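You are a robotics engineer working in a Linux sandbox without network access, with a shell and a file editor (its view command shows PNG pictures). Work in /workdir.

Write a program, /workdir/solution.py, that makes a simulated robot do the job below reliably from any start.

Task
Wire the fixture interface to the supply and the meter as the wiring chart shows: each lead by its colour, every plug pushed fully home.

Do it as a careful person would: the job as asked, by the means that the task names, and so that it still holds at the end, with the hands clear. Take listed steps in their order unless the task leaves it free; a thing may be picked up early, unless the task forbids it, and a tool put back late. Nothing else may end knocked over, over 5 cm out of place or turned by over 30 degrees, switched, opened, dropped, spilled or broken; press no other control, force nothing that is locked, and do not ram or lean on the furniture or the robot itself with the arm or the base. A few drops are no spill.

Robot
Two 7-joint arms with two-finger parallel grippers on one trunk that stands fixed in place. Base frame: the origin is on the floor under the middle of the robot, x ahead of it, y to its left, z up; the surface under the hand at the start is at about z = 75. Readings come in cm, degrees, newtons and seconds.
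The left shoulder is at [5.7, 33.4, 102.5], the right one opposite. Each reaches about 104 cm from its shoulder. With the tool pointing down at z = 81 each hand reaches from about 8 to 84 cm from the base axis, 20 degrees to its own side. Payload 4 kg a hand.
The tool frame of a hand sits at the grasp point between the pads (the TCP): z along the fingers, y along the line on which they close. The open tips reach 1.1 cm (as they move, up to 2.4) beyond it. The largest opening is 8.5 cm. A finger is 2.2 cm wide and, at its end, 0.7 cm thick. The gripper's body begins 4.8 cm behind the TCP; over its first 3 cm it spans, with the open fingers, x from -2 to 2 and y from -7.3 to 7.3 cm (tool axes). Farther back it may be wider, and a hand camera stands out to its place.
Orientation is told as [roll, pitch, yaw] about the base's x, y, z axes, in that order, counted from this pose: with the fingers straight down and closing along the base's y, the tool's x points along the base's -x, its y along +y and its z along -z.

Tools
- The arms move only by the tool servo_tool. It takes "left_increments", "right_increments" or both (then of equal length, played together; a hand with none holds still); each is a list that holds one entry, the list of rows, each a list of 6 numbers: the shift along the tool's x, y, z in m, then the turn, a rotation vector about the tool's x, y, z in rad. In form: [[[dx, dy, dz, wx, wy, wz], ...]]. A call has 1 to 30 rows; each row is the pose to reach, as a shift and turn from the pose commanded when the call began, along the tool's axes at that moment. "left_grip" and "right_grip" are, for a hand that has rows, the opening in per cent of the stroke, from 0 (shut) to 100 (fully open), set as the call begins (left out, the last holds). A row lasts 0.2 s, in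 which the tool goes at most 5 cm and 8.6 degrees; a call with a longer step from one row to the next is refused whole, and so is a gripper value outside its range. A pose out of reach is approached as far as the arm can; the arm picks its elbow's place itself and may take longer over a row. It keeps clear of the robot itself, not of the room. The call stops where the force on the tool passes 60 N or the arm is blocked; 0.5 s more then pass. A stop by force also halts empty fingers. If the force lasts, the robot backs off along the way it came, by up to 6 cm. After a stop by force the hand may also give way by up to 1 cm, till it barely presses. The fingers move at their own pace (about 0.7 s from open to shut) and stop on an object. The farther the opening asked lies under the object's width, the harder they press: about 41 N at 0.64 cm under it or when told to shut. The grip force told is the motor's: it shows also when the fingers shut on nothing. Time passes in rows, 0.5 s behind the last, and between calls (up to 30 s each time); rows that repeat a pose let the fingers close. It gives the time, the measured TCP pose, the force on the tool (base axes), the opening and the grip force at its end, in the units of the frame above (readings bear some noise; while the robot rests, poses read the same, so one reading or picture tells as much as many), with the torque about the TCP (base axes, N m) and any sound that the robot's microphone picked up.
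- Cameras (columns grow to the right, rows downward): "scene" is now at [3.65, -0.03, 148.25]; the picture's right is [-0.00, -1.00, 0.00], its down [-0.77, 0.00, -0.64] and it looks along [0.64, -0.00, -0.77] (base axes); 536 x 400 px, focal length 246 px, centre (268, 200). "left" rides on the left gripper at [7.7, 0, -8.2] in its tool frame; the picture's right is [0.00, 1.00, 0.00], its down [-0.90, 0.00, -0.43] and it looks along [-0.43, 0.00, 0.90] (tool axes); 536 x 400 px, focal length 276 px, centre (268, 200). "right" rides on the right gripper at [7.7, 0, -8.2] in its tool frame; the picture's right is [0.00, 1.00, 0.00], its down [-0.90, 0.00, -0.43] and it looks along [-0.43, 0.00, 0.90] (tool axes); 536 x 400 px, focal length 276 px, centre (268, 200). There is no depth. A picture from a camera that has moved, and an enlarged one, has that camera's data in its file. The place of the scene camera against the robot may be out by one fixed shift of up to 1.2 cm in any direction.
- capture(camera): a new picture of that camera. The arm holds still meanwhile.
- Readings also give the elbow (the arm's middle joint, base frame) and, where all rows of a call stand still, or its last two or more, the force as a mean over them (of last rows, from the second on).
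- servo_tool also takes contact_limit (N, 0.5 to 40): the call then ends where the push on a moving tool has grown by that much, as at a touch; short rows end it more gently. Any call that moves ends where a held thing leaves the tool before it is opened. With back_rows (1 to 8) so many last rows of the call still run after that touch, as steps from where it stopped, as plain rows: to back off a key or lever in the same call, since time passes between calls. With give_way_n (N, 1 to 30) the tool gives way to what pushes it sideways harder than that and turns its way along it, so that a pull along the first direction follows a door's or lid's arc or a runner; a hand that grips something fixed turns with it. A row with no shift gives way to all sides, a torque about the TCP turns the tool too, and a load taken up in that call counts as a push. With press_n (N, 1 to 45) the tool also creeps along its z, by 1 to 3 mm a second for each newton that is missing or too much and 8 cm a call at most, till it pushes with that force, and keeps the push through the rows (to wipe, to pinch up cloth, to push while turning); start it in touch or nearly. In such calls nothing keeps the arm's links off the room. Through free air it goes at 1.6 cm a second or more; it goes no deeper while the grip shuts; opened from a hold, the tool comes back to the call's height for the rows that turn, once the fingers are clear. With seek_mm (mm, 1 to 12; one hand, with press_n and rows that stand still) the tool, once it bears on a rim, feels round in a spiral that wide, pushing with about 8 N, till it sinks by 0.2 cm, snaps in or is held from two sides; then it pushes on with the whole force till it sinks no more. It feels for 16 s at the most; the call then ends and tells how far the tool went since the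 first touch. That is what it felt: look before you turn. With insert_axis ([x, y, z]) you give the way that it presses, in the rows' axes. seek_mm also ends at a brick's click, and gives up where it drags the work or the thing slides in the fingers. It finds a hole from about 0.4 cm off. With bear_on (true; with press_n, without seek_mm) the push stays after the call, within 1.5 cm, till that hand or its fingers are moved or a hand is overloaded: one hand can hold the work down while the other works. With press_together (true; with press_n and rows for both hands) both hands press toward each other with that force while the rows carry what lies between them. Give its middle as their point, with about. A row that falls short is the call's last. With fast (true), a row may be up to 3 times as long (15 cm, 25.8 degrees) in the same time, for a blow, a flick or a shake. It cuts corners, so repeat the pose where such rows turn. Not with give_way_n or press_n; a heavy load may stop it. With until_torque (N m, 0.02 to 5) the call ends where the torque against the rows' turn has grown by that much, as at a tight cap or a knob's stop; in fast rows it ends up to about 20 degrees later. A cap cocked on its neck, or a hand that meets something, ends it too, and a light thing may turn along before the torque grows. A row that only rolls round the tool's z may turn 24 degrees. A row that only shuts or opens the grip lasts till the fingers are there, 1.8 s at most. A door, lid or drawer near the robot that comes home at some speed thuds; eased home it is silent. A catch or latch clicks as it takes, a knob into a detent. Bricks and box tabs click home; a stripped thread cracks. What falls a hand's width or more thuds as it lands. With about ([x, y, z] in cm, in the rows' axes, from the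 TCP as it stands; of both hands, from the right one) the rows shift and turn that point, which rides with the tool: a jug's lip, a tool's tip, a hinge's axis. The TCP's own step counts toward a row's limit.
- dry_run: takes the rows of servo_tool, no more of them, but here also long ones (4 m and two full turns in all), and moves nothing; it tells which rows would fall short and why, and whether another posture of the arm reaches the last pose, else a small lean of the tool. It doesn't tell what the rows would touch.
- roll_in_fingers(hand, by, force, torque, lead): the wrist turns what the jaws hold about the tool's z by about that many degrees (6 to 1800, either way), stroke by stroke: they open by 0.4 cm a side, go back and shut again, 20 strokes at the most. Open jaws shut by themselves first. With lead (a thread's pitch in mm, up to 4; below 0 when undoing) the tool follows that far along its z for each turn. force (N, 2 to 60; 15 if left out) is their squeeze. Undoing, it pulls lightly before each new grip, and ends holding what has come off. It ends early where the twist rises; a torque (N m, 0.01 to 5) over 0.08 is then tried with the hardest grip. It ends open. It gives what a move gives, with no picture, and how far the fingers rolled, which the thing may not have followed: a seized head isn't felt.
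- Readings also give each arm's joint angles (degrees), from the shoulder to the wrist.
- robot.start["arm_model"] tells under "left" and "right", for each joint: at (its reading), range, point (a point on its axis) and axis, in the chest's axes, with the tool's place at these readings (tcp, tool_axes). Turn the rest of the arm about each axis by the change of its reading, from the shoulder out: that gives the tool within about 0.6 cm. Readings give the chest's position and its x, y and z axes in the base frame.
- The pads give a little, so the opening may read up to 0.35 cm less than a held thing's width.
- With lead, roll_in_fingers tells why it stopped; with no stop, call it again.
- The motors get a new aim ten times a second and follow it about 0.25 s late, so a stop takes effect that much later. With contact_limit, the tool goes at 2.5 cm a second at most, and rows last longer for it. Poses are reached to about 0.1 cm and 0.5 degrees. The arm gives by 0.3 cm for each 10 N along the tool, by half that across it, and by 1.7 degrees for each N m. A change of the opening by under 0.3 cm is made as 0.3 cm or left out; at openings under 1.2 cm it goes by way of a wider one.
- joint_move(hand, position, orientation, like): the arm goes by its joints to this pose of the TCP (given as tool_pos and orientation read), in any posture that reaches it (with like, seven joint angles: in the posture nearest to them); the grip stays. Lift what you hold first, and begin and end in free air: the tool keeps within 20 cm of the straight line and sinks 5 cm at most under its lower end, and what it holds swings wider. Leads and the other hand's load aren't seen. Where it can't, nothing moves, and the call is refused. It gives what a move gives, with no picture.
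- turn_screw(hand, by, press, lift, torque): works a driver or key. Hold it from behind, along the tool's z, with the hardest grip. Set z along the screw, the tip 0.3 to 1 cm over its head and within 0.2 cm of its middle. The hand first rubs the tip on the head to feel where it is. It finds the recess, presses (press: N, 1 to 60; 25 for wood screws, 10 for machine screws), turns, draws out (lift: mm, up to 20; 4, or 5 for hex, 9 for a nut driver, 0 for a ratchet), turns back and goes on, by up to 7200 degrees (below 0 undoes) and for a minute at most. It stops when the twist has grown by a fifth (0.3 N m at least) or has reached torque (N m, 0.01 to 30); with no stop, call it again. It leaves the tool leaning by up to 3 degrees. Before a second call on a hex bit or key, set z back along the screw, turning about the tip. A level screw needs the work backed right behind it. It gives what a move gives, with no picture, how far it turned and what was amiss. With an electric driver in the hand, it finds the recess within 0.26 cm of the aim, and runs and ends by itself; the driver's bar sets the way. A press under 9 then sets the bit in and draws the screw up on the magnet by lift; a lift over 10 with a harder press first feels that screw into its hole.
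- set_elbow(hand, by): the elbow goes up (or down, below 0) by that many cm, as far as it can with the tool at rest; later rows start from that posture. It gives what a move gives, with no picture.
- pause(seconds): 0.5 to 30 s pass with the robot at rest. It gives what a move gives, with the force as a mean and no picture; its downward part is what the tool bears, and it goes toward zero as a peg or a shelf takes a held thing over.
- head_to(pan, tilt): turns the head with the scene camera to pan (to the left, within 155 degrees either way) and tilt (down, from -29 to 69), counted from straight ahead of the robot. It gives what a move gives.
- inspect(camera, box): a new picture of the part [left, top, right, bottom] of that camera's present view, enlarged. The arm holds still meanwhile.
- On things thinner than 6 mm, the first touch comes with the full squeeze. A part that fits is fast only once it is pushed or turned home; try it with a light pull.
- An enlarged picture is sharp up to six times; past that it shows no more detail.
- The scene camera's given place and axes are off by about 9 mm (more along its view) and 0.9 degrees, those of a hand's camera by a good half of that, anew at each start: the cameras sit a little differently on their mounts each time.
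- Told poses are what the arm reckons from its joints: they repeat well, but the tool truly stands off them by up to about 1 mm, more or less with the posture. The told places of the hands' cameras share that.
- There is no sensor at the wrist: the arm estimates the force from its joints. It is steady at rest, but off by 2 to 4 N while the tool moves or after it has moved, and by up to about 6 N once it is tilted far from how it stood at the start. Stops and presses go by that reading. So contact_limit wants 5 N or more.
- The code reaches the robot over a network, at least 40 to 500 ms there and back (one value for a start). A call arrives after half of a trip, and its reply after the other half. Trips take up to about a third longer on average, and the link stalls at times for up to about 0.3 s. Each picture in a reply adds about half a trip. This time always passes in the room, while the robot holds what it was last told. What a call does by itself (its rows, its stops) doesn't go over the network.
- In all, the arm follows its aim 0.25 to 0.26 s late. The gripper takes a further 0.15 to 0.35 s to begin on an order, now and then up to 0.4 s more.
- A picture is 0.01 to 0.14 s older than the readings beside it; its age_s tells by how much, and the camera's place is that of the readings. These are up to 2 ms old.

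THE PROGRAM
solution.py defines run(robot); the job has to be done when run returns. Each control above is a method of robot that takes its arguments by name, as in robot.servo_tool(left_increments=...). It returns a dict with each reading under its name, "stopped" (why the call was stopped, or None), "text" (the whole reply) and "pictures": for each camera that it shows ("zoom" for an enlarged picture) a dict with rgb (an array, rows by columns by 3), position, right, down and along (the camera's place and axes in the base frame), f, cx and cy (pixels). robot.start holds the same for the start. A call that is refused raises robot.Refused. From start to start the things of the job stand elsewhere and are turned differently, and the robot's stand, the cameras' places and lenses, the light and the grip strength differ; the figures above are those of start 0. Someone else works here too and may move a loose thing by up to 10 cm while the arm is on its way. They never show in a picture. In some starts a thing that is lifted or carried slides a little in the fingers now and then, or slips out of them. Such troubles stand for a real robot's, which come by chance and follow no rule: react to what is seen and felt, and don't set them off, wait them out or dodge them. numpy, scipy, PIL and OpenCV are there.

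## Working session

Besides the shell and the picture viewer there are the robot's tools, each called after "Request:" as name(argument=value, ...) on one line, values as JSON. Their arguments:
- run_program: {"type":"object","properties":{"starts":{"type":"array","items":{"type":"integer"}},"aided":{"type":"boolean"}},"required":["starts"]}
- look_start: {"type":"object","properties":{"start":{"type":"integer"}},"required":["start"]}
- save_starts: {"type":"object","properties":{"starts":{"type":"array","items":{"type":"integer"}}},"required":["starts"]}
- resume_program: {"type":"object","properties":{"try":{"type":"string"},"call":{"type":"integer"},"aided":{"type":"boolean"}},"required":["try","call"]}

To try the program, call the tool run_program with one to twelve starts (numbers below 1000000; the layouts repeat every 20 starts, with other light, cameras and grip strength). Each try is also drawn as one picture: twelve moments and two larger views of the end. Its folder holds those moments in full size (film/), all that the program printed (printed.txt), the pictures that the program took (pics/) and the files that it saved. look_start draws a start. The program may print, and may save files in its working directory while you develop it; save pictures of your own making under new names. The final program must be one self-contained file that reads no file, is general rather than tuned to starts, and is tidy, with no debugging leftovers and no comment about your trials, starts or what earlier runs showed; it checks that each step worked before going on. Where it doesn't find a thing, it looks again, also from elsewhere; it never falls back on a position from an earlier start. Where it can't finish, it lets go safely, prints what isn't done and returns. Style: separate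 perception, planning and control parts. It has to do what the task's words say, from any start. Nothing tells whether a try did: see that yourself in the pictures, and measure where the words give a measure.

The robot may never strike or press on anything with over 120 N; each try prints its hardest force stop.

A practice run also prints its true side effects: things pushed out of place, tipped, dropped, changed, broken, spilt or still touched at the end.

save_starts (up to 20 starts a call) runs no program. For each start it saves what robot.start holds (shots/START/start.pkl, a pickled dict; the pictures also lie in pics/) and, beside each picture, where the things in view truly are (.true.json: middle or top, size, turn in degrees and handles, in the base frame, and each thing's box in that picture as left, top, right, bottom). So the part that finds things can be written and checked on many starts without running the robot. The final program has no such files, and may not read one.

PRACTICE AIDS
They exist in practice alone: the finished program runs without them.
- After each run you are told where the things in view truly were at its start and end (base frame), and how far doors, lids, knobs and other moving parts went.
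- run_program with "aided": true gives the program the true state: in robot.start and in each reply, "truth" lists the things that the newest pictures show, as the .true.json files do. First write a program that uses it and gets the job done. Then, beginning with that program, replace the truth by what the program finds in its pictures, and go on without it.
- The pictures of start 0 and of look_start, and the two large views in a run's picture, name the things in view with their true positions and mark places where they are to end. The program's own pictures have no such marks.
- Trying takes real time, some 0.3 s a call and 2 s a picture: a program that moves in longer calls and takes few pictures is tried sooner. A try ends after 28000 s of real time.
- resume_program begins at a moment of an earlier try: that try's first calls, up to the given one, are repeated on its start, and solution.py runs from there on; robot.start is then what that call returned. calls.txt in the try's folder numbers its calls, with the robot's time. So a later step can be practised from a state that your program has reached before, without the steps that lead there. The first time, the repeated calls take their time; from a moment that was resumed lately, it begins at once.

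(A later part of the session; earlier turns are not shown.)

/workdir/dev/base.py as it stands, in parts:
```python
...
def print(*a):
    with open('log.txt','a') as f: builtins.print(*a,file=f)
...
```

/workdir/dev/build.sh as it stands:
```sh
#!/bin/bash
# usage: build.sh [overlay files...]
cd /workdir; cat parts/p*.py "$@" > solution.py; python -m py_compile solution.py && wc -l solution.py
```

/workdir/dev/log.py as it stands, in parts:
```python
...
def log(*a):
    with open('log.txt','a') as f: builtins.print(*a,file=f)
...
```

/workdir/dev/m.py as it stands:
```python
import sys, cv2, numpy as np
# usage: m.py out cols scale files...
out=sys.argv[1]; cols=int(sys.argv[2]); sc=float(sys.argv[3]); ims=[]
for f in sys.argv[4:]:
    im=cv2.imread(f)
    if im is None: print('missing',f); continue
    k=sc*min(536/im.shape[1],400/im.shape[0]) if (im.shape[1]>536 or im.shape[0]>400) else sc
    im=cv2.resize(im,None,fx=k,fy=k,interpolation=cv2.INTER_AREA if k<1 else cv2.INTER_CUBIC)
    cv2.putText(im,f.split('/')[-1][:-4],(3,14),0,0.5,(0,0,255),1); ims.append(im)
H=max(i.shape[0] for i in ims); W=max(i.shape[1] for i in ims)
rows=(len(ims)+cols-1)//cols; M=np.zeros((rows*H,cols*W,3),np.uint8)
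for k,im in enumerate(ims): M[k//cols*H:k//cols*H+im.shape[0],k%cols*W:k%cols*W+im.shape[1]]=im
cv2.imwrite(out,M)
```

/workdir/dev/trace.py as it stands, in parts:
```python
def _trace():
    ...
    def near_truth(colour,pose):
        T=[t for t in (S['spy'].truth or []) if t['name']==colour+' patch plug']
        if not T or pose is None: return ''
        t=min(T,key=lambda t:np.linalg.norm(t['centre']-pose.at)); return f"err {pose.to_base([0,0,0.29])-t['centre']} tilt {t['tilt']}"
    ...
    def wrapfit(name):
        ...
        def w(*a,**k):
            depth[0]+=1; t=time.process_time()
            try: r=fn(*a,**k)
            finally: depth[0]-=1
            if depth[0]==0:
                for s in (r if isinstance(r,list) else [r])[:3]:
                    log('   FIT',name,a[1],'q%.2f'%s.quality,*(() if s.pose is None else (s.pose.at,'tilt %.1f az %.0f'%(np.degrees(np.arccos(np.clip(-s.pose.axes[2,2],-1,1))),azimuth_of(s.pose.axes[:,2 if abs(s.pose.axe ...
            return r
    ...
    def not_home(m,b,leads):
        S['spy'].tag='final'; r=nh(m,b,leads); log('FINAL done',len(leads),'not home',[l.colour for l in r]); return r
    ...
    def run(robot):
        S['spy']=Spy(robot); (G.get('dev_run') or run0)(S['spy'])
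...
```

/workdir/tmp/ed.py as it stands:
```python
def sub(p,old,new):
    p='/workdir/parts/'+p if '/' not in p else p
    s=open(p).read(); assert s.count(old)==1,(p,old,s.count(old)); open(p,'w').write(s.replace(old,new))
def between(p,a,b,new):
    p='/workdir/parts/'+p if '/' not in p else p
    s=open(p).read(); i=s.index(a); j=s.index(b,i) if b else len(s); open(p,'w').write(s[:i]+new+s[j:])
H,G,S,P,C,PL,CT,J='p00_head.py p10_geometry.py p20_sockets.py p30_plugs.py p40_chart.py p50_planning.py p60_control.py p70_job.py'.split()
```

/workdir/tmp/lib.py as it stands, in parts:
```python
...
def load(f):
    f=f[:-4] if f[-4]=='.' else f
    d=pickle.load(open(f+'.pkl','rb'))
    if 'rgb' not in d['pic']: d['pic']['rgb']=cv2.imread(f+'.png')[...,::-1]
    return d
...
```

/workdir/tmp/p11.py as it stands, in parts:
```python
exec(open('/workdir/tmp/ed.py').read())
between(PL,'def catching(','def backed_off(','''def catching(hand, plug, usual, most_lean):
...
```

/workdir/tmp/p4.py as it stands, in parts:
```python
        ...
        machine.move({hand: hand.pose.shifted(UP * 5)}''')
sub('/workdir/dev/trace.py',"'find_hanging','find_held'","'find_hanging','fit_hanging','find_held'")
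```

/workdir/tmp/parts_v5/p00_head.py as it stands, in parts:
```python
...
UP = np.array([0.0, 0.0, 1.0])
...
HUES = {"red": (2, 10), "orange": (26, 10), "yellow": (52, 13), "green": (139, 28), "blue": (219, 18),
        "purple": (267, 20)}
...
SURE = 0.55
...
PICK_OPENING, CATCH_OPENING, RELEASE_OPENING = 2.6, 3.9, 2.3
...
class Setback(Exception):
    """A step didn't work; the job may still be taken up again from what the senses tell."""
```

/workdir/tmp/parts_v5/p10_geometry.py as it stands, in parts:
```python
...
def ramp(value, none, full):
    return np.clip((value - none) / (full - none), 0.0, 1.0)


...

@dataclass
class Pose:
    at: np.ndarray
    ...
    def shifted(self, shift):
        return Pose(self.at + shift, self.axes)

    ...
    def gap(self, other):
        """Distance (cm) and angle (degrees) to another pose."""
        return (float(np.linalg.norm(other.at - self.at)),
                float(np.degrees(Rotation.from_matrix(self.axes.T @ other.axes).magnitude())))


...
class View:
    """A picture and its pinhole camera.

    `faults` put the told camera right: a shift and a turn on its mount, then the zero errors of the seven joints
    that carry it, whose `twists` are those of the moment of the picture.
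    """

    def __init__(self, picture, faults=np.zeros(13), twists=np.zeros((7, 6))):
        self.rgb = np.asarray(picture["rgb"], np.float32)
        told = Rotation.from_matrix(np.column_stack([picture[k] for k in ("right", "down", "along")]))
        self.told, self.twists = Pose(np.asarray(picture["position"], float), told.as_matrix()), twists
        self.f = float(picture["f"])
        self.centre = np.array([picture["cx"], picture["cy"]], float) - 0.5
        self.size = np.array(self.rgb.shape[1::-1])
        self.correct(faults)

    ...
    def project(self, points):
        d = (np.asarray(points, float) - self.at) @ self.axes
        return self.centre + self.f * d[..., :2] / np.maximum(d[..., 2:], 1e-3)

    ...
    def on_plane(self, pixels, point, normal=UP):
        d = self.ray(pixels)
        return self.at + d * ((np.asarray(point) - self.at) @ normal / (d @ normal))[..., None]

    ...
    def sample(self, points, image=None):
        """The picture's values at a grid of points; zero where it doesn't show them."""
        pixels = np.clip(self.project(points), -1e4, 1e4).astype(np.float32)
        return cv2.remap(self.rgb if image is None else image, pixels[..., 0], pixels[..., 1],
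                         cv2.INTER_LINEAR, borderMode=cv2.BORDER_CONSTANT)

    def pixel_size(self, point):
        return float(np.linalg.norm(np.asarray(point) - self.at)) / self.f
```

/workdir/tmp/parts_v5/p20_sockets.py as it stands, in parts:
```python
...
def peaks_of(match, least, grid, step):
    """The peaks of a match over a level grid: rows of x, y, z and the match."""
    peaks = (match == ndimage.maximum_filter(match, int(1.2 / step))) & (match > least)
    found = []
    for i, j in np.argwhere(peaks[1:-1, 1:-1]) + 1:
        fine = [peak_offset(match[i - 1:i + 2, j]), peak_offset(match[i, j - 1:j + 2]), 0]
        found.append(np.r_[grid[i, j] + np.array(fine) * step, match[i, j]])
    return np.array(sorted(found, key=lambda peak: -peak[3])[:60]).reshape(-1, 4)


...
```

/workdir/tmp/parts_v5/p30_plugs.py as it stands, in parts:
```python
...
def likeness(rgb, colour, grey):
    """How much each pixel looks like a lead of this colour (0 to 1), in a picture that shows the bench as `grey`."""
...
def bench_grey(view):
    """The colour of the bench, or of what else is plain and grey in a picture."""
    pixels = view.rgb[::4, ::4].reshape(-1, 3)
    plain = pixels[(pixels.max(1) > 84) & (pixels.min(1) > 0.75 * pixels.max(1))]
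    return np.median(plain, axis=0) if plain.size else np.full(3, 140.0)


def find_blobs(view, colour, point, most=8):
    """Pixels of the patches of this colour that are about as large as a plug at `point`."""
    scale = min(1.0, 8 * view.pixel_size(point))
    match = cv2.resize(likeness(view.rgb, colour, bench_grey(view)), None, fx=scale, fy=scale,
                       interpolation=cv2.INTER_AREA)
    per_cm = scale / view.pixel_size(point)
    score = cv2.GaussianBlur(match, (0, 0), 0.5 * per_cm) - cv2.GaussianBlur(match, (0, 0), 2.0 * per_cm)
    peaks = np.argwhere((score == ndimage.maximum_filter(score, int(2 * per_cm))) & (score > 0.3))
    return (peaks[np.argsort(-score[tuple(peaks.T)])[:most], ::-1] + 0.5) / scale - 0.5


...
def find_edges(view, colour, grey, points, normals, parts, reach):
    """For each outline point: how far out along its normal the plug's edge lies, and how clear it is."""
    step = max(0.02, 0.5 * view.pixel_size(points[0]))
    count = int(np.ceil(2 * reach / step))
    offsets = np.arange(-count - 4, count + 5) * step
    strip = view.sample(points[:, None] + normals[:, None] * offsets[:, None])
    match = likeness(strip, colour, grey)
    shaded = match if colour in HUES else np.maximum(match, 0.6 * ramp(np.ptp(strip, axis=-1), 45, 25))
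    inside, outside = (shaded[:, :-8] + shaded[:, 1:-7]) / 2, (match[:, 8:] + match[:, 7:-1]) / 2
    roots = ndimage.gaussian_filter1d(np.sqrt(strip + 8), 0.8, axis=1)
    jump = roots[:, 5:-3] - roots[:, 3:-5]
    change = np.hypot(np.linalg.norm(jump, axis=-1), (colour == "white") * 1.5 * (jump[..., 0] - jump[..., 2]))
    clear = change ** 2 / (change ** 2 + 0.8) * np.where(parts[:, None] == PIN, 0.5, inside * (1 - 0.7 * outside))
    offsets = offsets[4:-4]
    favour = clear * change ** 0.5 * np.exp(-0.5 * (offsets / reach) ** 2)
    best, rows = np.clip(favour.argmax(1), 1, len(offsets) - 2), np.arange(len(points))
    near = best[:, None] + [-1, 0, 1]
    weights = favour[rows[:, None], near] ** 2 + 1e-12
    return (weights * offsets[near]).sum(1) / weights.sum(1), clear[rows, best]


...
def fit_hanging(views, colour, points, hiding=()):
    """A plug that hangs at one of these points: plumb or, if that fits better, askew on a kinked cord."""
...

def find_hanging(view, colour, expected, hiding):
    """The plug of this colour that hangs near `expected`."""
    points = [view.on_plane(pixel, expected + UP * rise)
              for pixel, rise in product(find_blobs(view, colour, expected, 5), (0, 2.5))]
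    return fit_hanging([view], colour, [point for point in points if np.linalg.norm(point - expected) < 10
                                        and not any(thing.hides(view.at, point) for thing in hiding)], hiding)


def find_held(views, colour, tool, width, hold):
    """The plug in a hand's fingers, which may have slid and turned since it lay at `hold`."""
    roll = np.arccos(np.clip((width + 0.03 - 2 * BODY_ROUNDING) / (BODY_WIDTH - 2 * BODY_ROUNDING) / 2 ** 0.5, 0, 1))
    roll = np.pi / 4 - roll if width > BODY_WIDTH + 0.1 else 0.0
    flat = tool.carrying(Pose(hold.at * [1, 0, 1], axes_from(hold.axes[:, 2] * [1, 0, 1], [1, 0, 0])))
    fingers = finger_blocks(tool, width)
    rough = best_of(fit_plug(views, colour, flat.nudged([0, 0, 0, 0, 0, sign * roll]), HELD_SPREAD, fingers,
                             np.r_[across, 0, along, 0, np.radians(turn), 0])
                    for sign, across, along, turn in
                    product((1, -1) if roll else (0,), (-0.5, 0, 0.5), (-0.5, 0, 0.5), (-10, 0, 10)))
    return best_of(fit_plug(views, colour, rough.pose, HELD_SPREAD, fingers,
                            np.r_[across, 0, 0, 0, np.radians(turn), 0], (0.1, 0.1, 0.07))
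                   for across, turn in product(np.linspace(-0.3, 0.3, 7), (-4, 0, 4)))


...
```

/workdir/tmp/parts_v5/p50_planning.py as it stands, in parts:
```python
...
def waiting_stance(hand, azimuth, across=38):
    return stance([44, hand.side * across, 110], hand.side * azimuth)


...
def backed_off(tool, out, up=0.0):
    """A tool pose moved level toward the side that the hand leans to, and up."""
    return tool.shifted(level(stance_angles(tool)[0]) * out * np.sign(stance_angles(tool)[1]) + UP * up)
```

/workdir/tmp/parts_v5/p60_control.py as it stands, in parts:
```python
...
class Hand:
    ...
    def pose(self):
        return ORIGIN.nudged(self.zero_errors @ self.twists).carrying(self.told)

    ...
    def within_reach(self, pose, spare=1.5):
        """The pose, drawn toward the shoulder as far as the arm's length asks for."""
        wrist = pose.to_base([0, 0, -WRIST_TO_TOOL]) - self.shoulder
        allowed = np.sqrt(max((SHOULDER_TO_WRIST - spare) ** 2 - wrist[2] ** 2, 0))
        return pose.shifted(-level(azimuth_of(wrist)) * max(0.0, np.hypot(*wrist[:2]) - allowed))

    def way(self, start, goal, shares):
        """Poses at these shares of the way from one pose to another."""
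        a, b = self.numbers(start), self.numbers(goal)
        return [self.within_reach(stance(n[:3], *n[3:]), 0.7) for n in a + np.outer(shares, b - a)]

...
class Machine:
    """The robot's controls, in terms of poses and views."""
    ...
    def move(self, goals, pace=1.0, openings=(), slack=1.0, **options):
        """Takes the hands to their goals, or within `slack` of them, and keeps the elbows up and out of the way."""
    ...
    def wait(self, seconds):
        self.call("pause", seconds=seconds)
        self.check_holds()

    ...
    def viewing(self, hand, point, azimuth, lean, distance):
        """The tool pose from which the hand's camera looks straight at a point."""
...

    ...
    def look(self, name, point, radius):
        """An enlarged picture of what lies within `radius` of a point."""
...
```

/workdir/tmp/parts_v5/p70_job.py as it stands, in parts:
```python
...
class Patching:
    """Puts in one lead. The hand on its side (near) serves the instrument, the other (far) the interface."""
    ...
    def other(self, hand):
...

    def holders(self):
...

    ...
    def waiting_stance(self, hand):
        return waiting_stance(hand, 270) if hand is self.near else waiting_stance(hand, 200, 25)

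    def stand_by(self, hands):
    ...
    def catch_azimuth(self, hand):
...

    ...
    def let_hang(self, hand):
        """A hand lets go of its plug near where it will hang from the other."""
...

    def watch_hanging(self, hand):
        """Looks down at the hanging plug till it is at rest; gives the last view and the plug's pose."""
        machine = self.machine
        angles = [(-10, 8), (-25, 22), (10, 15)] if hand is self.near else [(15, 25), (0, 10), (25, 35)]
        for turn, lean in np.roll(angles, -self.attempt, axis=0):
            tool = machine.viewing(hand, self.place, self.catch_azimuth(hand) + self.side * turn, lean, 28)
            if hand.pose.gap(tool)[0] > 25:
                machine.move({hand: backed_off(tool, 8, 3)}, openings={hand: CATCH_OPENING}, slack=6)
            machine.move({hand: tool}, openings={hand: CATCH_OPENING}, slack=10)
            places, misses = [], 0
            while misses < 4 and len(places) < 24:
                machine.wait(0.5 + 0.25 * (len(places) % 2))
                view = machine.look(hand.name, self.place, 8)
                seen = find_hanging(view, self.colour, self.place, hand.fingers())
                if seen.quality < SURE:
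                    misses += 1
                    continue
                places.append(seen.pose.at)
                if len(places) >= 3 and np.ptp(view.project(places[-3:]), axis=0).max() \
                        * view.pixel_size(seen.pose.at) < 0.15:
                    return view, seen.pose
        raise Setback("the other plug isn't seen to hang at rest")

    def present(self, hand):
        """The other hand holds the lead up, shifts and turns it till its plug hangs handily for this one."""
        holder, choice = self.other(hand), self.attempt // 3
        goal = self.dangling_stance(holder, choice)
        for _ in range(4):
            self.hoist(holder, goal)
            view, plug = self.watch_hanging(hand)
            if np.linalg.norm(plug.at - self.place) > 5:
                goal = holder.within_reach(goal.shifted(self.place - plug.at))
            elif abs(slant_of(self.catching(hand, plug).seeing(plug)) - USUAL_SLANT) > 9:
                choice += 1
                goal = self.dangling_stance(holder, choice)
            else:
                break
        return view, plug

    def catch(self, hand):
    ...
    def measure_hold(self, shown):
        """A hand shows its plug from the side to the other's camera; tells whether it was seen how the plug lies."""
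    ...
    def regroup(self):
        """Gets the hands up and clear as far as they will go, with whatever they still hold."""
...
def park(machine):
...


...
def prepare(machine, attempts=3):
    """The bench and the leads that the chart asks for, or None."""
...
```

View /workdir/tmp/a.png

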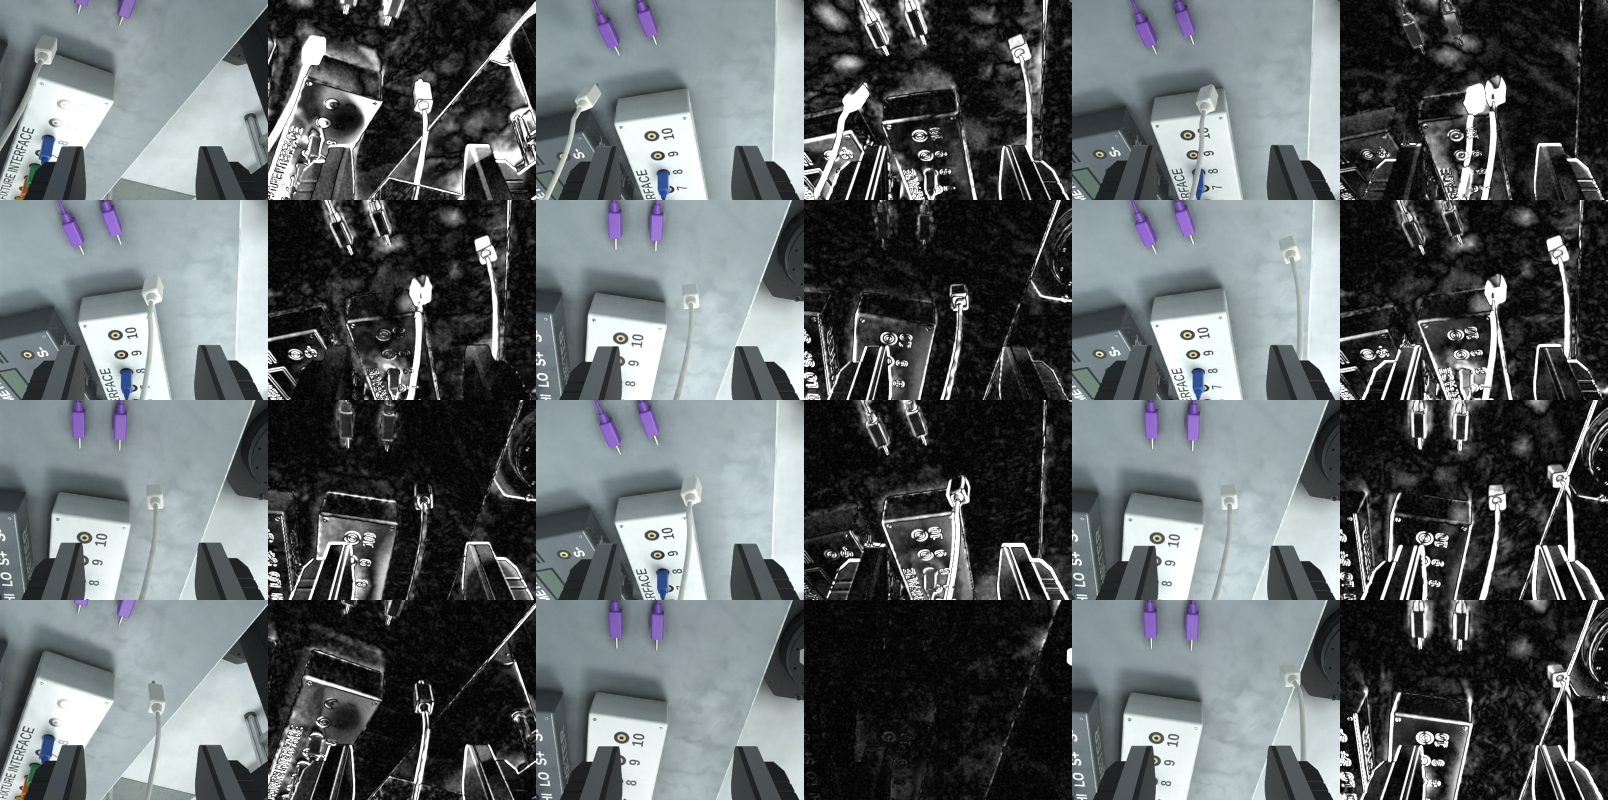

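```bash
cd /workdir; python - <<'E'
exec(open('/workdir/tmp/ed.py').read())
sub(G,"""    that carry it, whose `twists` are those of the moment of the picture.
""","""    that carry it, whose `twists` are those of the moment of the picture. `fresh` tells for each pixel (0 to 1)
    whether it may show what is looked for.
""")
sub(G,"""        self.size = np.array(self.rgb.shape[1::-1])
""","""        self.size, self.fresh = np.array(self.rgb.shape[1::-1]), np.ones(self.rgb.shape[:2], np.float32)
""")
between(P,"def find_blobs(","@dataclass\nclass Block",'''def changes(view, before, point):
    """How surely each pixel shows a thing near `point` that has come or gone since an earlier view; shadows aside."""
    per_cm = 1 / view.pixel_size(point)
    pixels = np.stack(np.meshgrid(*map(np.arange, view.size)), axis=-1)
    change = cv2.GaussianBlur(view.rgb - before.sample(view.on_plane(pixels, point)), (0, 0), 0.04 * per_cm)
    broad = cv2.medianBlur(np.clip(change + 128.5, 0, 255).astype(np.uint8), 2 * int(2.5 * per_cm) + 1) - 128.0
    size = np.linalg.norm(change - broad, axis=-1)
    return ramp(size, 2 * np.median(size) + 2, 3 * np.median(size) + 8).astype(np.float32)


def find_blobs(view, match, point, most):
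    """Pixels of the patches in a picture of matches that are about as large as a plug at `point`."""
    scale = min(1.0, 8 * view.pixel_size(point))
    match, per_cm = cv2.resize(match, None, fx=scale, fy=scale, interpolation=cv2.INTER_AREA), scale / view.pixel_size(point)
    score = cv2.GaussianBlur(match, (0, 0), 0.5 * per_cm) - cv2.GaussianBlur(match, (0, 0), 2.0 * per_cm)
    peaks = np.argwhere((score == ndimage.maximum_filter(score, int(2 * per_cm))) & (score > 0.3))
    return (peaks[np.argsort(-score[tuple(peaks.T)])[:most], ::-1] + 0.5) / scale - 0.5


''')
sub(P,"""    match, per_cm = cv2.resize(match, None, fx=scale, fy=scale, interpolation=cv2.INTER_AREA), scale / view.pixel_size(point)
""","""    match = cv2.resize(match, None, fx=scale, fy=scale, interpolation=cv2.INTER_AREA)
    per_cm = scale / view.pixel_size(point)
""")
sub(P,"""    strip = view.sample(points[:, None] + normals[:, None] * offsets[:, None])
    match = likeness(strip, colour, grey)
    shaded = match if colour in HUES else np.maximum(match, 0.6 * ramp(np.ptp(strip, axis=-1), 45, 25))
""","""    lines = points[:, None] + normals[:, None] * offsets[:, None]
    strip, fresh = view.sample(lines), view.sample(lines, view.fresh)
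    match = likeness(strip, colour, grey) * fresh
    shaded = match if colour in HUES else np.maximum(match, 0.6 * ramp(np.ptp(strip, axis=-1), 45, 25) * fresh)
""")
sub(P,"""    found = []
    for pixel in find_blobs(view, colour, view.on_plane(view.size / 2, UP * height), 14):
""","""    found, match = [], likeness(view.rgb, colour, bench_grey(view))
    for pixel in find_blobs(view, match, view.on_plane(view.size / 2, UP * height), 14):
""")
between(P,"def find_hanging(","def find_held(",'''def find_hanging(view, before, colour, expected):
    """The plug of this colour that has come to hang near `expected` since an earlier view."""
    view.fresh = changes(view, before, expected)
    points = [view.on_plane(pixel, expected + UP * rise)
              for pixel, rise in product(find_blobs(view, view.fresh, expected, 4), (-1, 1.5))]
    return fit_hanging([view], colour, points)


''')
sub(J,'''        return waiting_stance(hand, 270) if hand is self.near else waiting_stance(hand, 200, 25)
''','''        """Where an empty hand is out of the other's way."""
        if hand is self.far:
            return waiting_stance(hand, 200, 25)
        return waiting_stance(hand, 270, max(38, abs(self.place[1]) + 19) if self.far.hold else 38)
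''')
between(J,"    def watch_hanging(","    def present(",'''    def watch_hanging(self, hand, held):
        """Looks down while the other hand lowers the lead to `held`, and till its plug is at rest.

        Gives the last view and the plug's pose.
        """
        machine, holder = self.machine, self.other(hand)
        angles = [(0, 8), (20, 15), (-20, 22)] if hand is self.near else [(15, 25), (0, 10), (25, 35)]
        for turn, lean in np.roll(angles, -self.attempt, axis=0):
            tool = machine.viewing(hand, self.place, self.catch_azimuth(hand) + self.side * turn, lean, 28)
            if hand.pose.gap(tool)[0] > 25 or hand.pose.gap(tool)[1] > 90:
                machine.move({hand: backed_off(tool, 8, 3)}, openings={hand: CATCH_OPENING}, slack=6)
            machine.move({hand: tool, holder: holder.within_reach(held.shifted(UP * 7))},
                         openings={hand: CATCH_OPENING}, slack=10)
            before = machine.look(hand.name, self.place, 9)
            machine.move({holder: held}, pace=0.5, slack=2)
            places, misses = [], 0
            while misses < 4 and len(places) < 24:
                machine.wait(0.5 + 0.25 * (len(places) % 2))
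                view = machine.look(hand.name, self.place, 9)
                seen = find_hanging(view, before, self.colour, self.place)
                if seen.quality < SURE + 0.05:
                    misses += 1
                    continue
                places.append(seen.pose.at)
                if len(places) >= 3 and np.ptp(view.project(places[-3:]), axis=0).max() \\
                        * view.pixel_size(seen.pose.at) < 0.15:
                    return view, seen.pose
        raise Setback("the other plug isn't seen to hang at rest")

''')
sub(J,"self.watch_hanging(hand)","self.watch_hanging(hand, goal)")
s=open('dev/trace.py').read()
s=s.replace("log('   FIT',name,a[1],","log('   FIT',name,[x for x in a if isinstance(x,str)][0],").replace("near_truth(a[1],s.pose)","near_truth([x for x in a if isinstance(x,str)][0],s.pose)")
open('dev/trace.py','w').write(s)
E
cat dev/mkres.py; cat dev/e9.py; for s in 46 39 57 55; do echo == $s; grep -nE -B1 -A1 ">> white (catch|let_hang)" runs/042_start$s/log.txt | cut -c1-120 | head -12; done
```

```text
# mkres.py run call -> tmp/res.py : overlay with restore(robot) -> machine, bench, leads
import sys,glob,pickle,base64,re,os
run,call=sys.argv[1],int(sys.argv[2]); n=int(re.search(r'start(\d+)',run)[1])
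s=pickle.load(open(f'/workdir/shots/{n%20}/start.pkl','rb'))
faults,rows=pickle.load(open(run+'/survey.pk','rb'))
P=sorted((int(os.path.basename(f).split('_')[0]),f) for f in glob.glob(run+'/[0-9]*.pkl')+glob.glob(run+'/pics/[0-9]*.pkl'))
f=[f for k,f in P if k<=call][-1] if len(sys.argv)<4 else [f for k,f in P if k==int(sys.argv[3])][0]
holds=pickle.load(open(f,'rb'))['extra']['holds']; print(f,list(holds))
blob=base64.b64encode(pickle.dumps(dict(start={k:s[k] for k in('arm_model','chest position','chest axes')},faults=faults,rows=rows,holds=holds))).decode()
open('/workdir/tmp/res.py','w').write(f'''
import base64
def restore(robot):
    D=pickle.loads(base64.b64decode("{blob}"))
    robot.start=dict(robot.start,**D['start'])
    m=Machine(robot); m.allow_for(D['faults'])
    rows={{k:Row(a,b,c) for k,a,b,c in D['rows']}}
    for h,(a,b) in D['holds'].items(): m.hands[h].hold=Pose(a,b)
    robot.extra=lambda:dict(mounts=m.faults,holds={{h.name:(h.hold.at,h.hold.axes) for h in m.hands.values() if h.hold}})
    pickle.dump((m.faults,D['rows']),open('survey.pk','wb'))
    W=dict(black=('supply',3,1),orange=('supply',2,4),red=('supply',1,0),yellow=('supply',0,2),blue=('meter',0,7),green=('meter',1,5),white=('meter',2,9),purple=('meter',3,6))
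    return m,Bench(rows,chart_frame(rows)),{{c:Lead(c,*w) for c,w in W.items()}}
''')
def dev_run(robot):
    m,b,leads=restore(robot); p=Patching(m,b,leads['black'],[])
    def both():
        if len(p.holders())==2:
            for h in p.hands: p.measure_hold(h)
    def regrasp(h):
        if len(p.holders())==2: p.let_hang(h)
        p.catch(p.other(*p.holders()))
    for step in (both,lambda:regrasp(p.near),both,lambda:regrasp(p.far),both,lambda:regrasp(p.near),both,lambda:regrasp(p.far),both):
        try: step()
        except Setback as e: log('STEP FAILED',e); p.regroup()
    log('RESULT',p.run(6)); park(m)
    log('NOTHOME',not_home(m,b,[leads['black']]))
== 46
575-   HOLD right [-0.16 -0.04  2.58] slant 74.8 w 1.4 ready False
576:>> white catch left
577->> white hoist right 
--
600-   HOLD left [-0.07 -0.01  2.07] slant 38.4 w 1.28 ready True
601:>> white let_hang right
602-366 servo t 762.7 r679  L [50.73,-17.42,100.51] [0.0,-38.4,0.2] F[-0.7,-1.8,0.4] w1.28/34 J[76,40,25,70,20,53,111] R
--
606-370 servo t 772.5 r690  R [55.54,-32.85,91.82] [-0.3,-45.0,90.4] F[-2.3,4.3,-0.6] w3.92/0 J[-12,44,19,84,-51,86,-40]
607:>> white catch right
608->> white hoist left 
--
== 39
588-   HOLD right [-0.19 -0.05  2.6 ] slant 74.5 w 1.41 ready False
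589:>> white catch left
590->> white hoist right 
--
613-   HOLD left [-0.04  0.04  2.18] slant 38.3 w 1.32 ready True
614:>> white let_hang right
615-372 servo t 781.6 r716  L [50.54,-23.62,100.76] [-0.2,-38.4,0.0] F[-0.1,-1.2,-0.2] w1.32/26 J[73,48,18,53,22,62,109]
--
619-376 servo t 791.3 r728  R [55.54,-42.91,91.75] [-0.4,-45.1,90.3] F[-2.3,0.1,-0.1] w3.93/0 J[-22,50,20,72,-48,94,-38]
620:>> white catch right
621->> white hoist left 
--
== 57
593-   HOLD right [-0.03 -0.09  1.93] slant 90.0 w 1.27 ready False
594:>> white catch left
595->> white hoist right 
--
621-   HOLD left [-0.05 -0.1   2.13] slant 38.5 w 1.32 ready True
622:>> white let_hang right
623-378 servo t 710.8 r683  L [47.04,-23.5,100.62] [0.0,-38.2,-0.2] F[-0.5,-0.6,1.6] w1.32/29 J[80,46,28,58,15,61,110] R
--
627-382 servo t 720.6 r695  R [51.88,-47.57,91.25] [0.1,-45.0,89.7] F[0.4,1.0,-1.6] w3.89/0 J[-25,50,25,73,-47,98,-31] r
628:>> white catch right
629->> white hoist left 
--
== 55
618-   HOLD right [-0.44 -0.01  2.38] slant 38.3 w 1.32 ready True
619:>> white catch left
620->> white hoist right 
--
679-415 joint t 709.4 r671 {'hand': 'left'} L [43.95,24.98,110.03] [0.2,0.1,20.1] F[-0.8,0.2,0.6] w3.89/0 J[-5,11,-21,84
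680:>> white catch left
681->> white hoist right 
--
746-459 joint t 762.0 r727 {'hand': 'left'} L [43.99,25.04,109.95] [0.1,0.0,19.8] F[-0.8,1.1,0.5] w3.89/0 J[-3,11,-19,84
747:>> white catch left
748->> white hoist right 
--
```

```bash
cd /workdir; cat > dev/e10.py <<'E'
def dev_run(robot):
    m=Machine(robot); b,leads=prepare(m); done=[]
    for lead in [l for l in leads if l.colour in('black','white')]:
        p=Patching(m,b,lead,done)
        def both():
            if len(p.holders())==2:
                for h in p.hands: p.measure_hold(h)
        def regrasp(h,regroup=False):
            if len(p.holders())==2: p.let_hang(h)
            if regroup: p.regroup(); p.attempt+=1
            p.catch(p.other(*p.holders()))
        for step in (p.pick_up,lambda:regrasp(p.far),lambda:regrasp(p.near),both,lambda:regrasp(p.near,True),both):
            try: step()
            except Setback as e: log('STEP FAILED',e); p.regroup()
        if p.run(6): done.append(lead)
    park(m); print(len(done),not_home(m,b,done))
E
dev/build.sh dev/log.py dev/e10.py dev/trace.py; python - <<'E'
exec(open('/workdir/tmp/lib.py').read())
D,R=pickle.load(open('/workdir/tmp/t21.pk','rb'))
for i,j in [(27,55),(55,27),(30,41),(41,30),(28,60),(60,28),(35,61),(61,35),(45,65)]:
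    a,b=D[i]['view'],D[j]['view']; a.fresh=np.ones((400,536),np.float32); t=time.time(); s=find_hanging(a,b,'white',D[i]['place']); print(i,j,'%.2f'%s.quality,s.pose and a.project(s.pose.at),s.pose and s.pose.at,'%.1f'%(time.time()-t))
E
```

```text
1791 solution.py
27 55 0.90 [92.17 98.25] [ 63.45 -20.47  83.06] 0.2
55 27 0.62 [309.06 192.85] [ 53.36 -19.95  83.78] 1.1
30 41 0.98 [270.28 197.34] [ 55.8  -20.52  85.22] 0.2
41 30 0.70 [274.68 203.28] [ 55.35 -22.55  88.05] 1.0
28 60 0.69 [104.12 193.51] [ 63.14 -20.78  83.58] 1.1
60 28 0.69 [429.29  94.72] [ 48.95 -23.01  83.2 ] 1.0
35 61 0.67 [402.07 303.89] [ 48.39 -15.38  84.6 ] 1.1
61 35 0.61 [402.38 319.95] [ 49.08 -16.37  86.82] 1.1
45 65 0.48 [411.26 332.05] [ 44.88 -14.81  85.74] 1.2
```

Request:
run_program(starts=[46,57,55,39])

```text
start 46: the program ran to its end; ended at 558 s after 290 calls; force stops 0; side effects: none; picture: runs/043_start46/film.png
truly, at the start (base frame, cm): yellow patch lead middle [66.4, 41.0, 75.3]; yellow patch plug middle [67.3, 32.1, 75.6], turned -160.0 degrees; yellow patch plug middle [71.3, 33.6, 75.6], turned -160.0 degrees; red patch lead middle [54.5, 40.0, 75.3]; red patch plug middle [51.0, 31.8, 75.6], turned 171.0 degrees; red patch plug middle [55.1, 31.1, 75.6], turned 171.0 degrees; orange patch lead middle [79.7, 37.3, 75.3]; orange patch plug middle [76.3, 29.1, 75.6], turned 172.0 degrees; orange patch plug middle [80.5, 28.4, 75.6], turned 172.0 degrees; black patch lead middle [60.1, 37.1, 75.3]; black patch plug middle [58.8, 28.2, 75.6], turned -176.0 degrees; black patch plug middle [63.0, 28.6, 75.6], turned -176.0 degrees; blue patch lead middle [68.8, -30.5, 75.3]; blue patch plug middle [68.1, -21.5, 75.6], turned -9.0 degrees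; blue patch plug middle [72.2, -22.2, 75.6], turned -9.0 degrees; green patch lead middle [51.0, -33.2, 75.3]
truly, at the end (base frame, cm): yellow patch lead middle [66.4, 41.0, 75.3]; yellow patch plug middle [67.3, 32.1, 75.6], turned -160.0 degrees; red patch lead middle [54.5, 40.0, 75.3]; red patch plug middle [51.0, 31.8, 75.6], turned 171.0 degrees; red patch plug middle [55.1, 31.1, 75.6], turned 171.0 degrees; orange patch lead middle [79.7, 37.3, 75.3]; orange patch plug middle [80.5, 28.4, 75.6], turned 172.0 degrees; black patch lead middle [65.7, 15.7, 86.7]; black patch plug middle [69.7, 10.0, 80.9], turned 0.0 degrees; blue patch lead middle [68.8, -30.5, 75.3]; blue patch plug middle [68.1, -21.5, 75.6], turned -9.0 degrees; blue patch plug middle [72.2, -22.2, 75.6], turned -9.0 degrees; green patch lead middle [51.0, -33.2, 75.3]; green patch plug middle [48.9, -24.5, 75.6], turned 0.0 degrees; green patch plug middle [53.1, -24.5, 75.6], turned 0.0 degrees; white patch lead middle [64.8, -5.4, 86.7]
2 []

start 57: the program ran to its end; ended at 569 s after 331 calls; force stops 0; side effects: none; picture: runs/043_start57/film.png
truly, at the start (base frame, cm): yellow patch lead middle [57.8, 26.5, 75.3]; yellow patch plug middle [56.7, 17.6, 75.6], turned -174.0 degrees; yellow patch plug middle [60.8, 18.1, 75.6], turned -174.0 degrees; red patch lead middle [39.6, 20.5, 75.3]; red patch plug middle [37.4, 11.9, 75.6], turned 180.0 degrees; red patch plug middle [41.6, 11.8, 75.6], turned 179.0 degrees; orange patch lead middle [65.1, 24.7, 75.3]; orange patch plug middle [65.7, 15.7, 75.6], turned -163.0 degrees; orange patch plug middle [69.7, 17.0, 75.6], turned -163.0 degrees; black patch lead middle [47.0, 24.9, 75.3];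 black patch plug middle [45.3, 16.2, 75.6], turned -178.0 degrees; black patch plug middle [49.5, 16.3, 75.6], turned -178.0 degrees; blue patch lead middle [56.9, -44.3, 75.3]; blue patch plug middle [56.9, -35.3, 75.6], turned -14.0 degrees; blue patch plug middle [60.9, -36.4, 75.6], turned -14.0 degrees; green patch lead middle [40.6, -41.4, 75.3]
truly, at the end (base frame, cm): yellow patch lead middle [57.8, 26.5, 75.3]; yellow patch plug middle [56.7, 17.6, 75.6], turned -174.0 degrees; red patch lead middle [39.6, 20.5, 75.3]; red patch plug middle [37.4, 11.9, 75.6], turned 180.0 degrees; red patch plug middle [41.6, 11.8, 75.6], turned 179.0 degrees; orange patch lead middle [65.1, 24.7, 75.3]; black patch lead middle [56.5, 0.0, 86.5]; black patch plug middle [49.5, 0.9, 80.9], turned 90.0 degrees; black patch plug middle [60.6, -5.2, 80.9], turned -2.0 degrees; blue patch lead middle [56.9, -44.3, 75.3]; blue patch plug middle [56.9, -35.3, 75.6], turned -14.0 degrees; blue patch plug middle [60.9, -36.4, 75.6], turned -14.0 degrees; green patch lead middle [40.6, -41.4, 75.3]; green patch plug middle [37.8, -32.9, 75.6], turned 5.0 degrees; green patch plug middle [41.9, -32.5, 75.6], turned 5.0 degrees; white patch lead middle [54.2, -20.5, 87.3]
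2 []

start 55: the program ran to its end; ended at 477 s after 284 calls; force stops 0; side effects: none; picture: runs/043_start55/film.png
truly, at the start (base frame, cm): yellow patch lead middle [56.5, 37.5, 75.3]; yellow patch plug middle [51.8, 29.9, 75.6], turned 162.0 degrees; yellow patch plug middle [55.8, 28.6, 75.6], turned 162.0 degrees; red patch lead middle [37.4, 31.1, 75.3]; red patch plug middle [32.9, 23.4, 75.6], turned 163.0 degrees; red patch plug middle [36.9, 22.2, 75.6], turned 163.0 degrees; orange patch lead middle [65.8, 40.5, 75.3]; orange patch plug middle [63.2, 32.0, 75.6], turned 177.0 degrees; orange patch plug middle [67.4, 31.8, 75.6], turned 177.0 degrees; black patch lead middle [43.3, 37.5, 75.3]; black patch plug middle [41.6, 28.7, 75.6], turned -177.0 degrees; black patch plug middle [45.8, 28.9, 75.6], turned -177.0 degrees; blue patch lead middle [56.8, -33.3, 75.3]; blue patch plug middle [52.7, -25.4, 75.6], turned 14.0 degrees; blue patch plug middle [56.7, -24.4, 75.6], turned 14.0 degrees; green patch lead middle [33.2, -27.5, 75.3]
truly, at the end (base frame, cm): yellow patch lead middle [56.5, 37.5, 75.3]; yellow patch plug middle [51.8, 29.9, 75.6], turned 162.0 degrees; yellow patch plug middle [55.8, 28.6, 75.6], turned 162.0 degrees; red patch lead middle [37.4, 31.1, 75.3]; red patch plug middle [32.9, 23.4, 75.6], turned 163.0 degrees; red patch plug middle [36.9, 22.2, 75.6], turned 163.0 degrees; orange patch lead middle [65.8, 40.5, 75.3]; orange patch plug middle [63.2, 32.0, 75.6], turned 177.0 degrees; orange patch plug middle [67.4, 31.8, 75.6], turned 177.0 degrees; black patch lead middle [50.7, 18.7, 84.6]; black patch plug middle [46.6, 26.3, 76.7], turned 150.0 degrees; black patch plug middle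 [55.1, 10.6, 81.0], turned -10.0 degrees; blue patch lead middle [56.8, -33.3, 75.3]; blue patch plug middle [52.7, -25.4, 75.6], turned 14.0 degrees; blue patch plug middle [56.7, -24.4, 75.6], turned 14.0 degrees; green patch lead middle [33.2, -27.5, 75.3]
2 [Lead(colour='black', instrument='supply', instrument_socket=3, interface_socket=1)]

start 39: the program ran to its end; ended at 556 s after 274 calls; force stops 0; side effects: none; picture: runs/043_start39/film.png
truly, at the start (base frame, cm): yellow patch lead middle [64.8, 28.2, 75.4]; yellow patch plug middle [67.0, 19.7, 75.6], turned -150.0 degrees; yellow patch plug middle [70.8, 21.4, 75.6], turned -151.0 degrees; red patch lead middle [53.5, 27.6, 75.3]; red patch plug middle [48.7, 20.1, 75.6], turned 161.0 degrees; red patch plug middle [52.7, 18.7, 75.6], turned 161.0 degrees; orange patch lead middle [74.4, 31.0, 75.3]; orange patch plug middle [76.7, 22.4, 75.6], turned -151.0 degrees; orange patch plug middle [80.4, 24.4, 75.6], turned -151.0 degrees; black patch lead middle [59.0, 31.1, 75.3]; black patch plug middle [58.4, 21.7, 75.6], turned -174.0 degrees; black patch plug middle [61.8, 23.4, 75.7], turned -179.0 degrees; blue patch lead middle [71.4, -38.8, 75.3]; blue patch plug middle [68.2, -30.5, 75.6], turned 7.0 degrees; blue patch plug middle [72.4, -29.9, 75.6], turned 7.0 degrees; green patch lead middle [47.7, -39.7, 75.3]
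truly, at the end (base frame, cm): yellow patch lead middle [63.6, 27.8, 75.3]; yellow patch plug middle [66.6, 19.8, 75.6], turned -142.0 degrees; yellow patch plug middle [70.3, 21.6, 75.6], turned -144.0 degrees; red patch lead middle [53.5, 27.6, 75.3]; red patch plug middle [48.7, 20.1, 75.6], turned 161.0 degrees; red patch plug middle [52.7, 18.7, 75.6], turned 161.0 degrees; orange patch lead middle [74.4, 31.0, 75.3]; orange patch plug middle [76.7, 22.4, 75.6], turned -151.0 degrees; orange patch plug middle [80.4, 24.4, 75.6], turned -151.0 degrees; black patch lead middle [64.5, -1.3, 85.3]; black patch plug middle [71.5, -2.1, 80.9], turned -1.0 degrees; black patch plug middle [59.5, 5.9, 80.9], turned 89.0 degrees; blue patch lead middle [71.4, -38.8, 75.3]; blue patch plug middle [68.2, -30.5, 75.6], turned 7.0 degrees; blue patch plug middle [72.4, -29.9, 75.6], turned 5.0 degrees; green patch lead middle [47.7, -39.7, 75.3]
2 []
```

```bash
cd /workdir; python dev/sum.py runs/043_*; for r in runs/043_*; do echo $r $(grep -E "FIT (find_hanging|fit_hanging)|watch_hanging|STEP" $r/log.txt | awk '/>>/{printf "\n  %s %s:",$2,$4; next} /fit_hanging/{printf " [%s]",$4; next} /STEP/{printf " FAILED"; next} {printf " %s",substr($4,3)}'); done
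```

```text
== 043_start39 | bla LET_HANGl r38 l33 LET_HANGl REGROUP r38 l34 l34 r38 P P | whi pick('0', '15', '-12') LET_HANGr l38 r47 LET_HANGr REGROUP l39 r36 r36 l40 P P z0.07q.51  FINAL done 2 not home []  grip 26 elbows 8 short 1 t ('556.3', '538')
== 043_start46 | bla LET_HANGl r37 l37 LET_HANGl REGROUP r37 l36 l36 r37 P P | whi pick('0', '0', '-12') LET_HANGr l38 r33q.43 LET_HANGr REGROUP l38 r36 r36 l38 P P  FINAL done 2 not home []  grip 34 elbows 7 short 1 t ('556.9', '555')
== 043_start55 | bla LET_HANGl r42 l35 LET_HANGl REGROUP r41 l38 l38 r42 P P ~pop | whi LET_HANGr l40 r33 LET_HANGr REGROUP l39 r33 r33 l39 {TRACK interface MOVED [1.99 0.89 0.  ] -7.2 0/9 false [0.96 } P P zNoneq.40  FINAL done 2 not home ['black']  grip 32 elbows 13 short 9 t ('476.7', '474')
== 043_start57 | bla LET_HANGl r40 l35 LET_HANGl REGROUP r40 l36 l36 r40 P P | whi pick('0', '0', '0') LET_HANGr l38 r28 LET_HANGr REGROUP l38 r35 r35 l38 P P  FINAL done 2 not home []  grip 29 elbows 7 short 0 t ('568.1', '614')
runs/043_start39 black right: .99 .99 .99 [q0.94] black left: .98 .98 .98 [q0.83] black left: .93 .92 .95 [q0.87] white left: .99 .99 .99 [q0.91] white right: .91 .94 .93 .93 .94 [q0.80] white right: .94 .94 .94 [q0.78]
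runs/043_start46 black right: .00 .00 .00 [q0.91] black left: .99 .98 .99 [q0.94] black left: .92 .92 .92 [q0.89] white left: .99 .99 .99 [q0.89] white right: .80 .65 .64 .82 .62 .79 .67 .70 .66 .77 .53 .79 .83 [q0.64] white right: .99 .99 .99 [q0.79]
runs/043_start55 black right: .97 .99 .99 .99 .99 [q0.93] black left: .94 .95 .95 [q0.92] black left: .97 .93 .98 [q0.92] white left: .92 .93 .92 [q0.58] white right: .94 .96 .90 [q0.90] white right: .99 .99 .99 [q0.93]
runs/043_start57 black right: .95 .96 .96 [q0.96] black left: .91 .92 .90 [q0.90] black left: .82 .93 .89 [q0.91] white left: .99 .99 .99 [q0.91] white right: .86 .94 .53 .79 .76 .80 white right: .86 .80 .78 .75 .78 .78 .74 .77 .78 .79 .71 .78 .80 .77 .78 .77 white right: .85 .84 .85 .85 white right: .85 .86 .84 [q0.63] white right: .81 .79 .80 .80 [q0.89]
```

```bash
cd /workdir; r=runs/043_start55; n=$(grep -n ">> black plug_in" $r/log.txt | head -1 | cut -d: -f1); tail -n +$((n-12)) $r/log.txt | sed '/>> white/q' | cut -c1-420 | sed -E 's/ J\[[^]]*\]//g' | head -50
```

```text
>> black measure_hold left
135 servo t 221.5 r205  L [54.14,31.89,96.87] [0.4,-37.9,-97.0] F[1.5,1.4,1.0] w1.27/32 R [45.86,23.52,100.73] [0.0,-41.3,0.0] F[1.8,-0.8,0.4] w1.27/32 left joints allow a turn about the tool's z of: [300.0, -140.0] | right joints allow a turn about the tool's z of: [230.0, -80.0]
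136 PIC 136_black_measurehold_right
137 PIC 137_black_measurehold_left
   FIT find_held black q0.83 [53.96 30.51 95.28] tilt 0.6 az 84  cpu 0.5
   HOLD left [-0.1  -0.    2.13] slant 37.7 w 1.27 ready True
>> black measure_hold right
138 servo t 223.9 r209  L [54.2,31.92,100.44] [-0.2,-37.9,-97.1] F[0.8,0.9,-1.3] w1.27/32 R [45.92,23.51,96.93] [0.0,-41.3,0.1] F[0.6,-0.2,1.2] w1.27/32 left joints allow a turn about the tool's z of: [310.0, -130.0] | right joints allow a turn about the tool's z of: [210.0, -90.0]
139 PIC 139_black_measurehold_left
140 PIC 140_black_measurehold_right
   FIT find_held black q0.92 [47.02 23.51 95.14] tilt 0.5 az 179  cpu 0.5
   HOLD right [0.43 0.06 2.05] slant 41.7 w 1.27 ready True
>> black plug_in
>> black come_over_sockets
141 servo t 227.5 r214  L [55.6,14.37,98.13] [-0.2,-37.9,-97.1] F[0.3,1.8,1.3] w1.27/32 R [40.4,15.92,98.41] [-0.3,-41.8,0.4] F[1.1,0.7,0.4] w1.27/32 left joints allow a turn about the tool's z of: [320.0, -120.0] | right joints allow a turn about the tool's z of: [140.0, -100.0]
142 PIC 142_black_comeoversockets_left
   TRACK supply same 2/4 [-0.03 -0.01] min 0.96 false [0.75 0.74] cpu 0.1
143 PIC 143_black_comeoversockets_right
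   TRACK interface same 8/10 [-0.   -0.01] min 0.94 false [0.82 0.73] cpu 0.2
144 servo t 233.8 r224 {'contact_limit': 20} L [55.63,14.54,85.86] [-0.2,-37.6,-96.8] F[-0.5,1.4,3.5] w1.27/32 R [40.38,15.92,86.01] [0.3,-41.8,-0.1] F[1.3,-1.1,1.0] w1.27/32 left joints allow a turn about the tool's z of: [310.0, -130.0] | right joints allow a turn about the tool's z of: [70.0, -120.0]
145 servo t 236.1 r228 {'contact_limit': 20} L [55.21,11.38,85.21] [0.5,-37.5,-96.8] F[0.6,2.8,-1.1] w1.27/32 R [43.36,15.95,85.43] [-0.3,-41.8,0.3] F[1.2,-0.6,0.2] w1.27/32 left joints allow a turn about the tool's z of: [310.0, -130.0] | right joints allow a turn about the tool's z of: [100.0, -110.0]
146 servo t 237.3 r230 {'contact_limit': 20} L [55.23,11.43,84.82] [-0.2,-37.6,-96.9] F[0.7,1.6,1.4] w1.27/31 R [43.35,15.97,85.01] [-0.2,-41.8,0.3] F[0.8,-0.1,0.9] w1.27/32 left joints allow a turn about the tool's z of: [310.0, -130.0] | right joints allow a turn about the tool's z of: [100.0, -120.0]
   AIMERR [0.   0.06 0.01] [ 0.01 -0.01  0.02]
>> black push_home right
147 servo t 241.1 r235 {'press_n': 24.0, 'seek_mm': 6, 'about': [2.276936695627369, 0.050421756990567446, 4.121727197247926]} R [43.31,15.89,82.99] [0.5,-42.4,-0.5] F[1.4,1.3,1.6] w1.27/32 right joints allow a turn about the tool's z of: [100.0, -120.0] | the right tool went since the first touch: [-0.03, -0.04, -0.97] | heard: snap | stopped in row 5 (right hand): it sank and bears again, or 
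>> black push_home left
148 servo t 244.8 r241 {'press_n': 24.0, 'seek_mm': 6, 'about': [1.6023847079827072, 0.012711704466185544, 4.325531119688104]} L [55.25,11.5,82.84] [0.1,-38.4,-97.2] F[0.0,0.9,3.4] w1.27/32 left joints allow a turn about the tool's z of: [310.0, -130.0] | the left tool went since the first touch: [0.0, 0.05, -0.97] | heard: snap | stopped in row 5 (left hand): it sank and bears again, or is he
149 servo t 246.4 r243 {'right_grip': 27.1, 'left_grip': 27.1} L [55.26,11.5,82.84] [0.0,-38.4,-97.2] F[0.1,1.3,2.3] w2.28/0 R [43.31,15.89,82.99] [0.5,-42.4,-0.5] F[1.1,1.0,1.3] w2.28/0 left joints allow a turn about the tool's z of: [310.0, -130.0] | right joints allow a turn about the tool's z of: [100.0, -120.0]
150 servo t 248.7 r246  L [55.84,16.34,84.22] [0.6,-38.3,-97.2] F[-0.7,-2.3,-2.5] w2.23/0 R [38.36,15.94,84.46] [0.5,-42.4,-0.5] F[0.4,-0.1,1.0] w2.28/0 left joints allow a turn about the tool's z of: [310.0, -140.0] | right joints allow a turn about the tool's z of: [50.0, -120.0]
>> black see_protrusion right
151 PIC 151_black_seeprotrusion_right
   FIT find_seated black q0.75 [44.46 15.96 81.22] tilt 1.4 az 93  cpu 0.1
   PROUD right 0.01
>> black see_protrusion left
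152 PIC 152_black_seeprotrusion_left
   FIT find_seated black q0.72 [55.05 10.06 81.13] tilt 0.2 az 83  cpu 0.1
   PROUD left -0.08
153 servo t 251.5 r250  L [56.35,19.48,100.31] [0.1,-38.4,-97.2] F[-0.3,0.4,-1.9] w2.28/0 R [35.3,15.88,100.53] [0.6,-42.4,-0.5] F[0.8,0.2,0.5] w2.28/0 left joints allow a turn about the tool's z of: [310.0, -120.0] | right joints allow a turn about the tool's z of: [120.0, -100.0] | heard: pop, thud
>> white pick_up
```

```bash
cd /workdir; r=runs/043_start55; python dev/m.py tmp/a.png 3 1 $r/136_*.png $r/139_*.png $r/142_*.png $r/143_*.png $r/151_*.png $r/152_*.png; ls $r/film | head -20
```

```text
00_0s.png
01_21s.png
02_48s.png
03_75s.png
04_104s.png
05_130s.png
06_156s.png
07_197s.png
08_246s.png
09_307s.png
10_389s.png
11_477s.png
```

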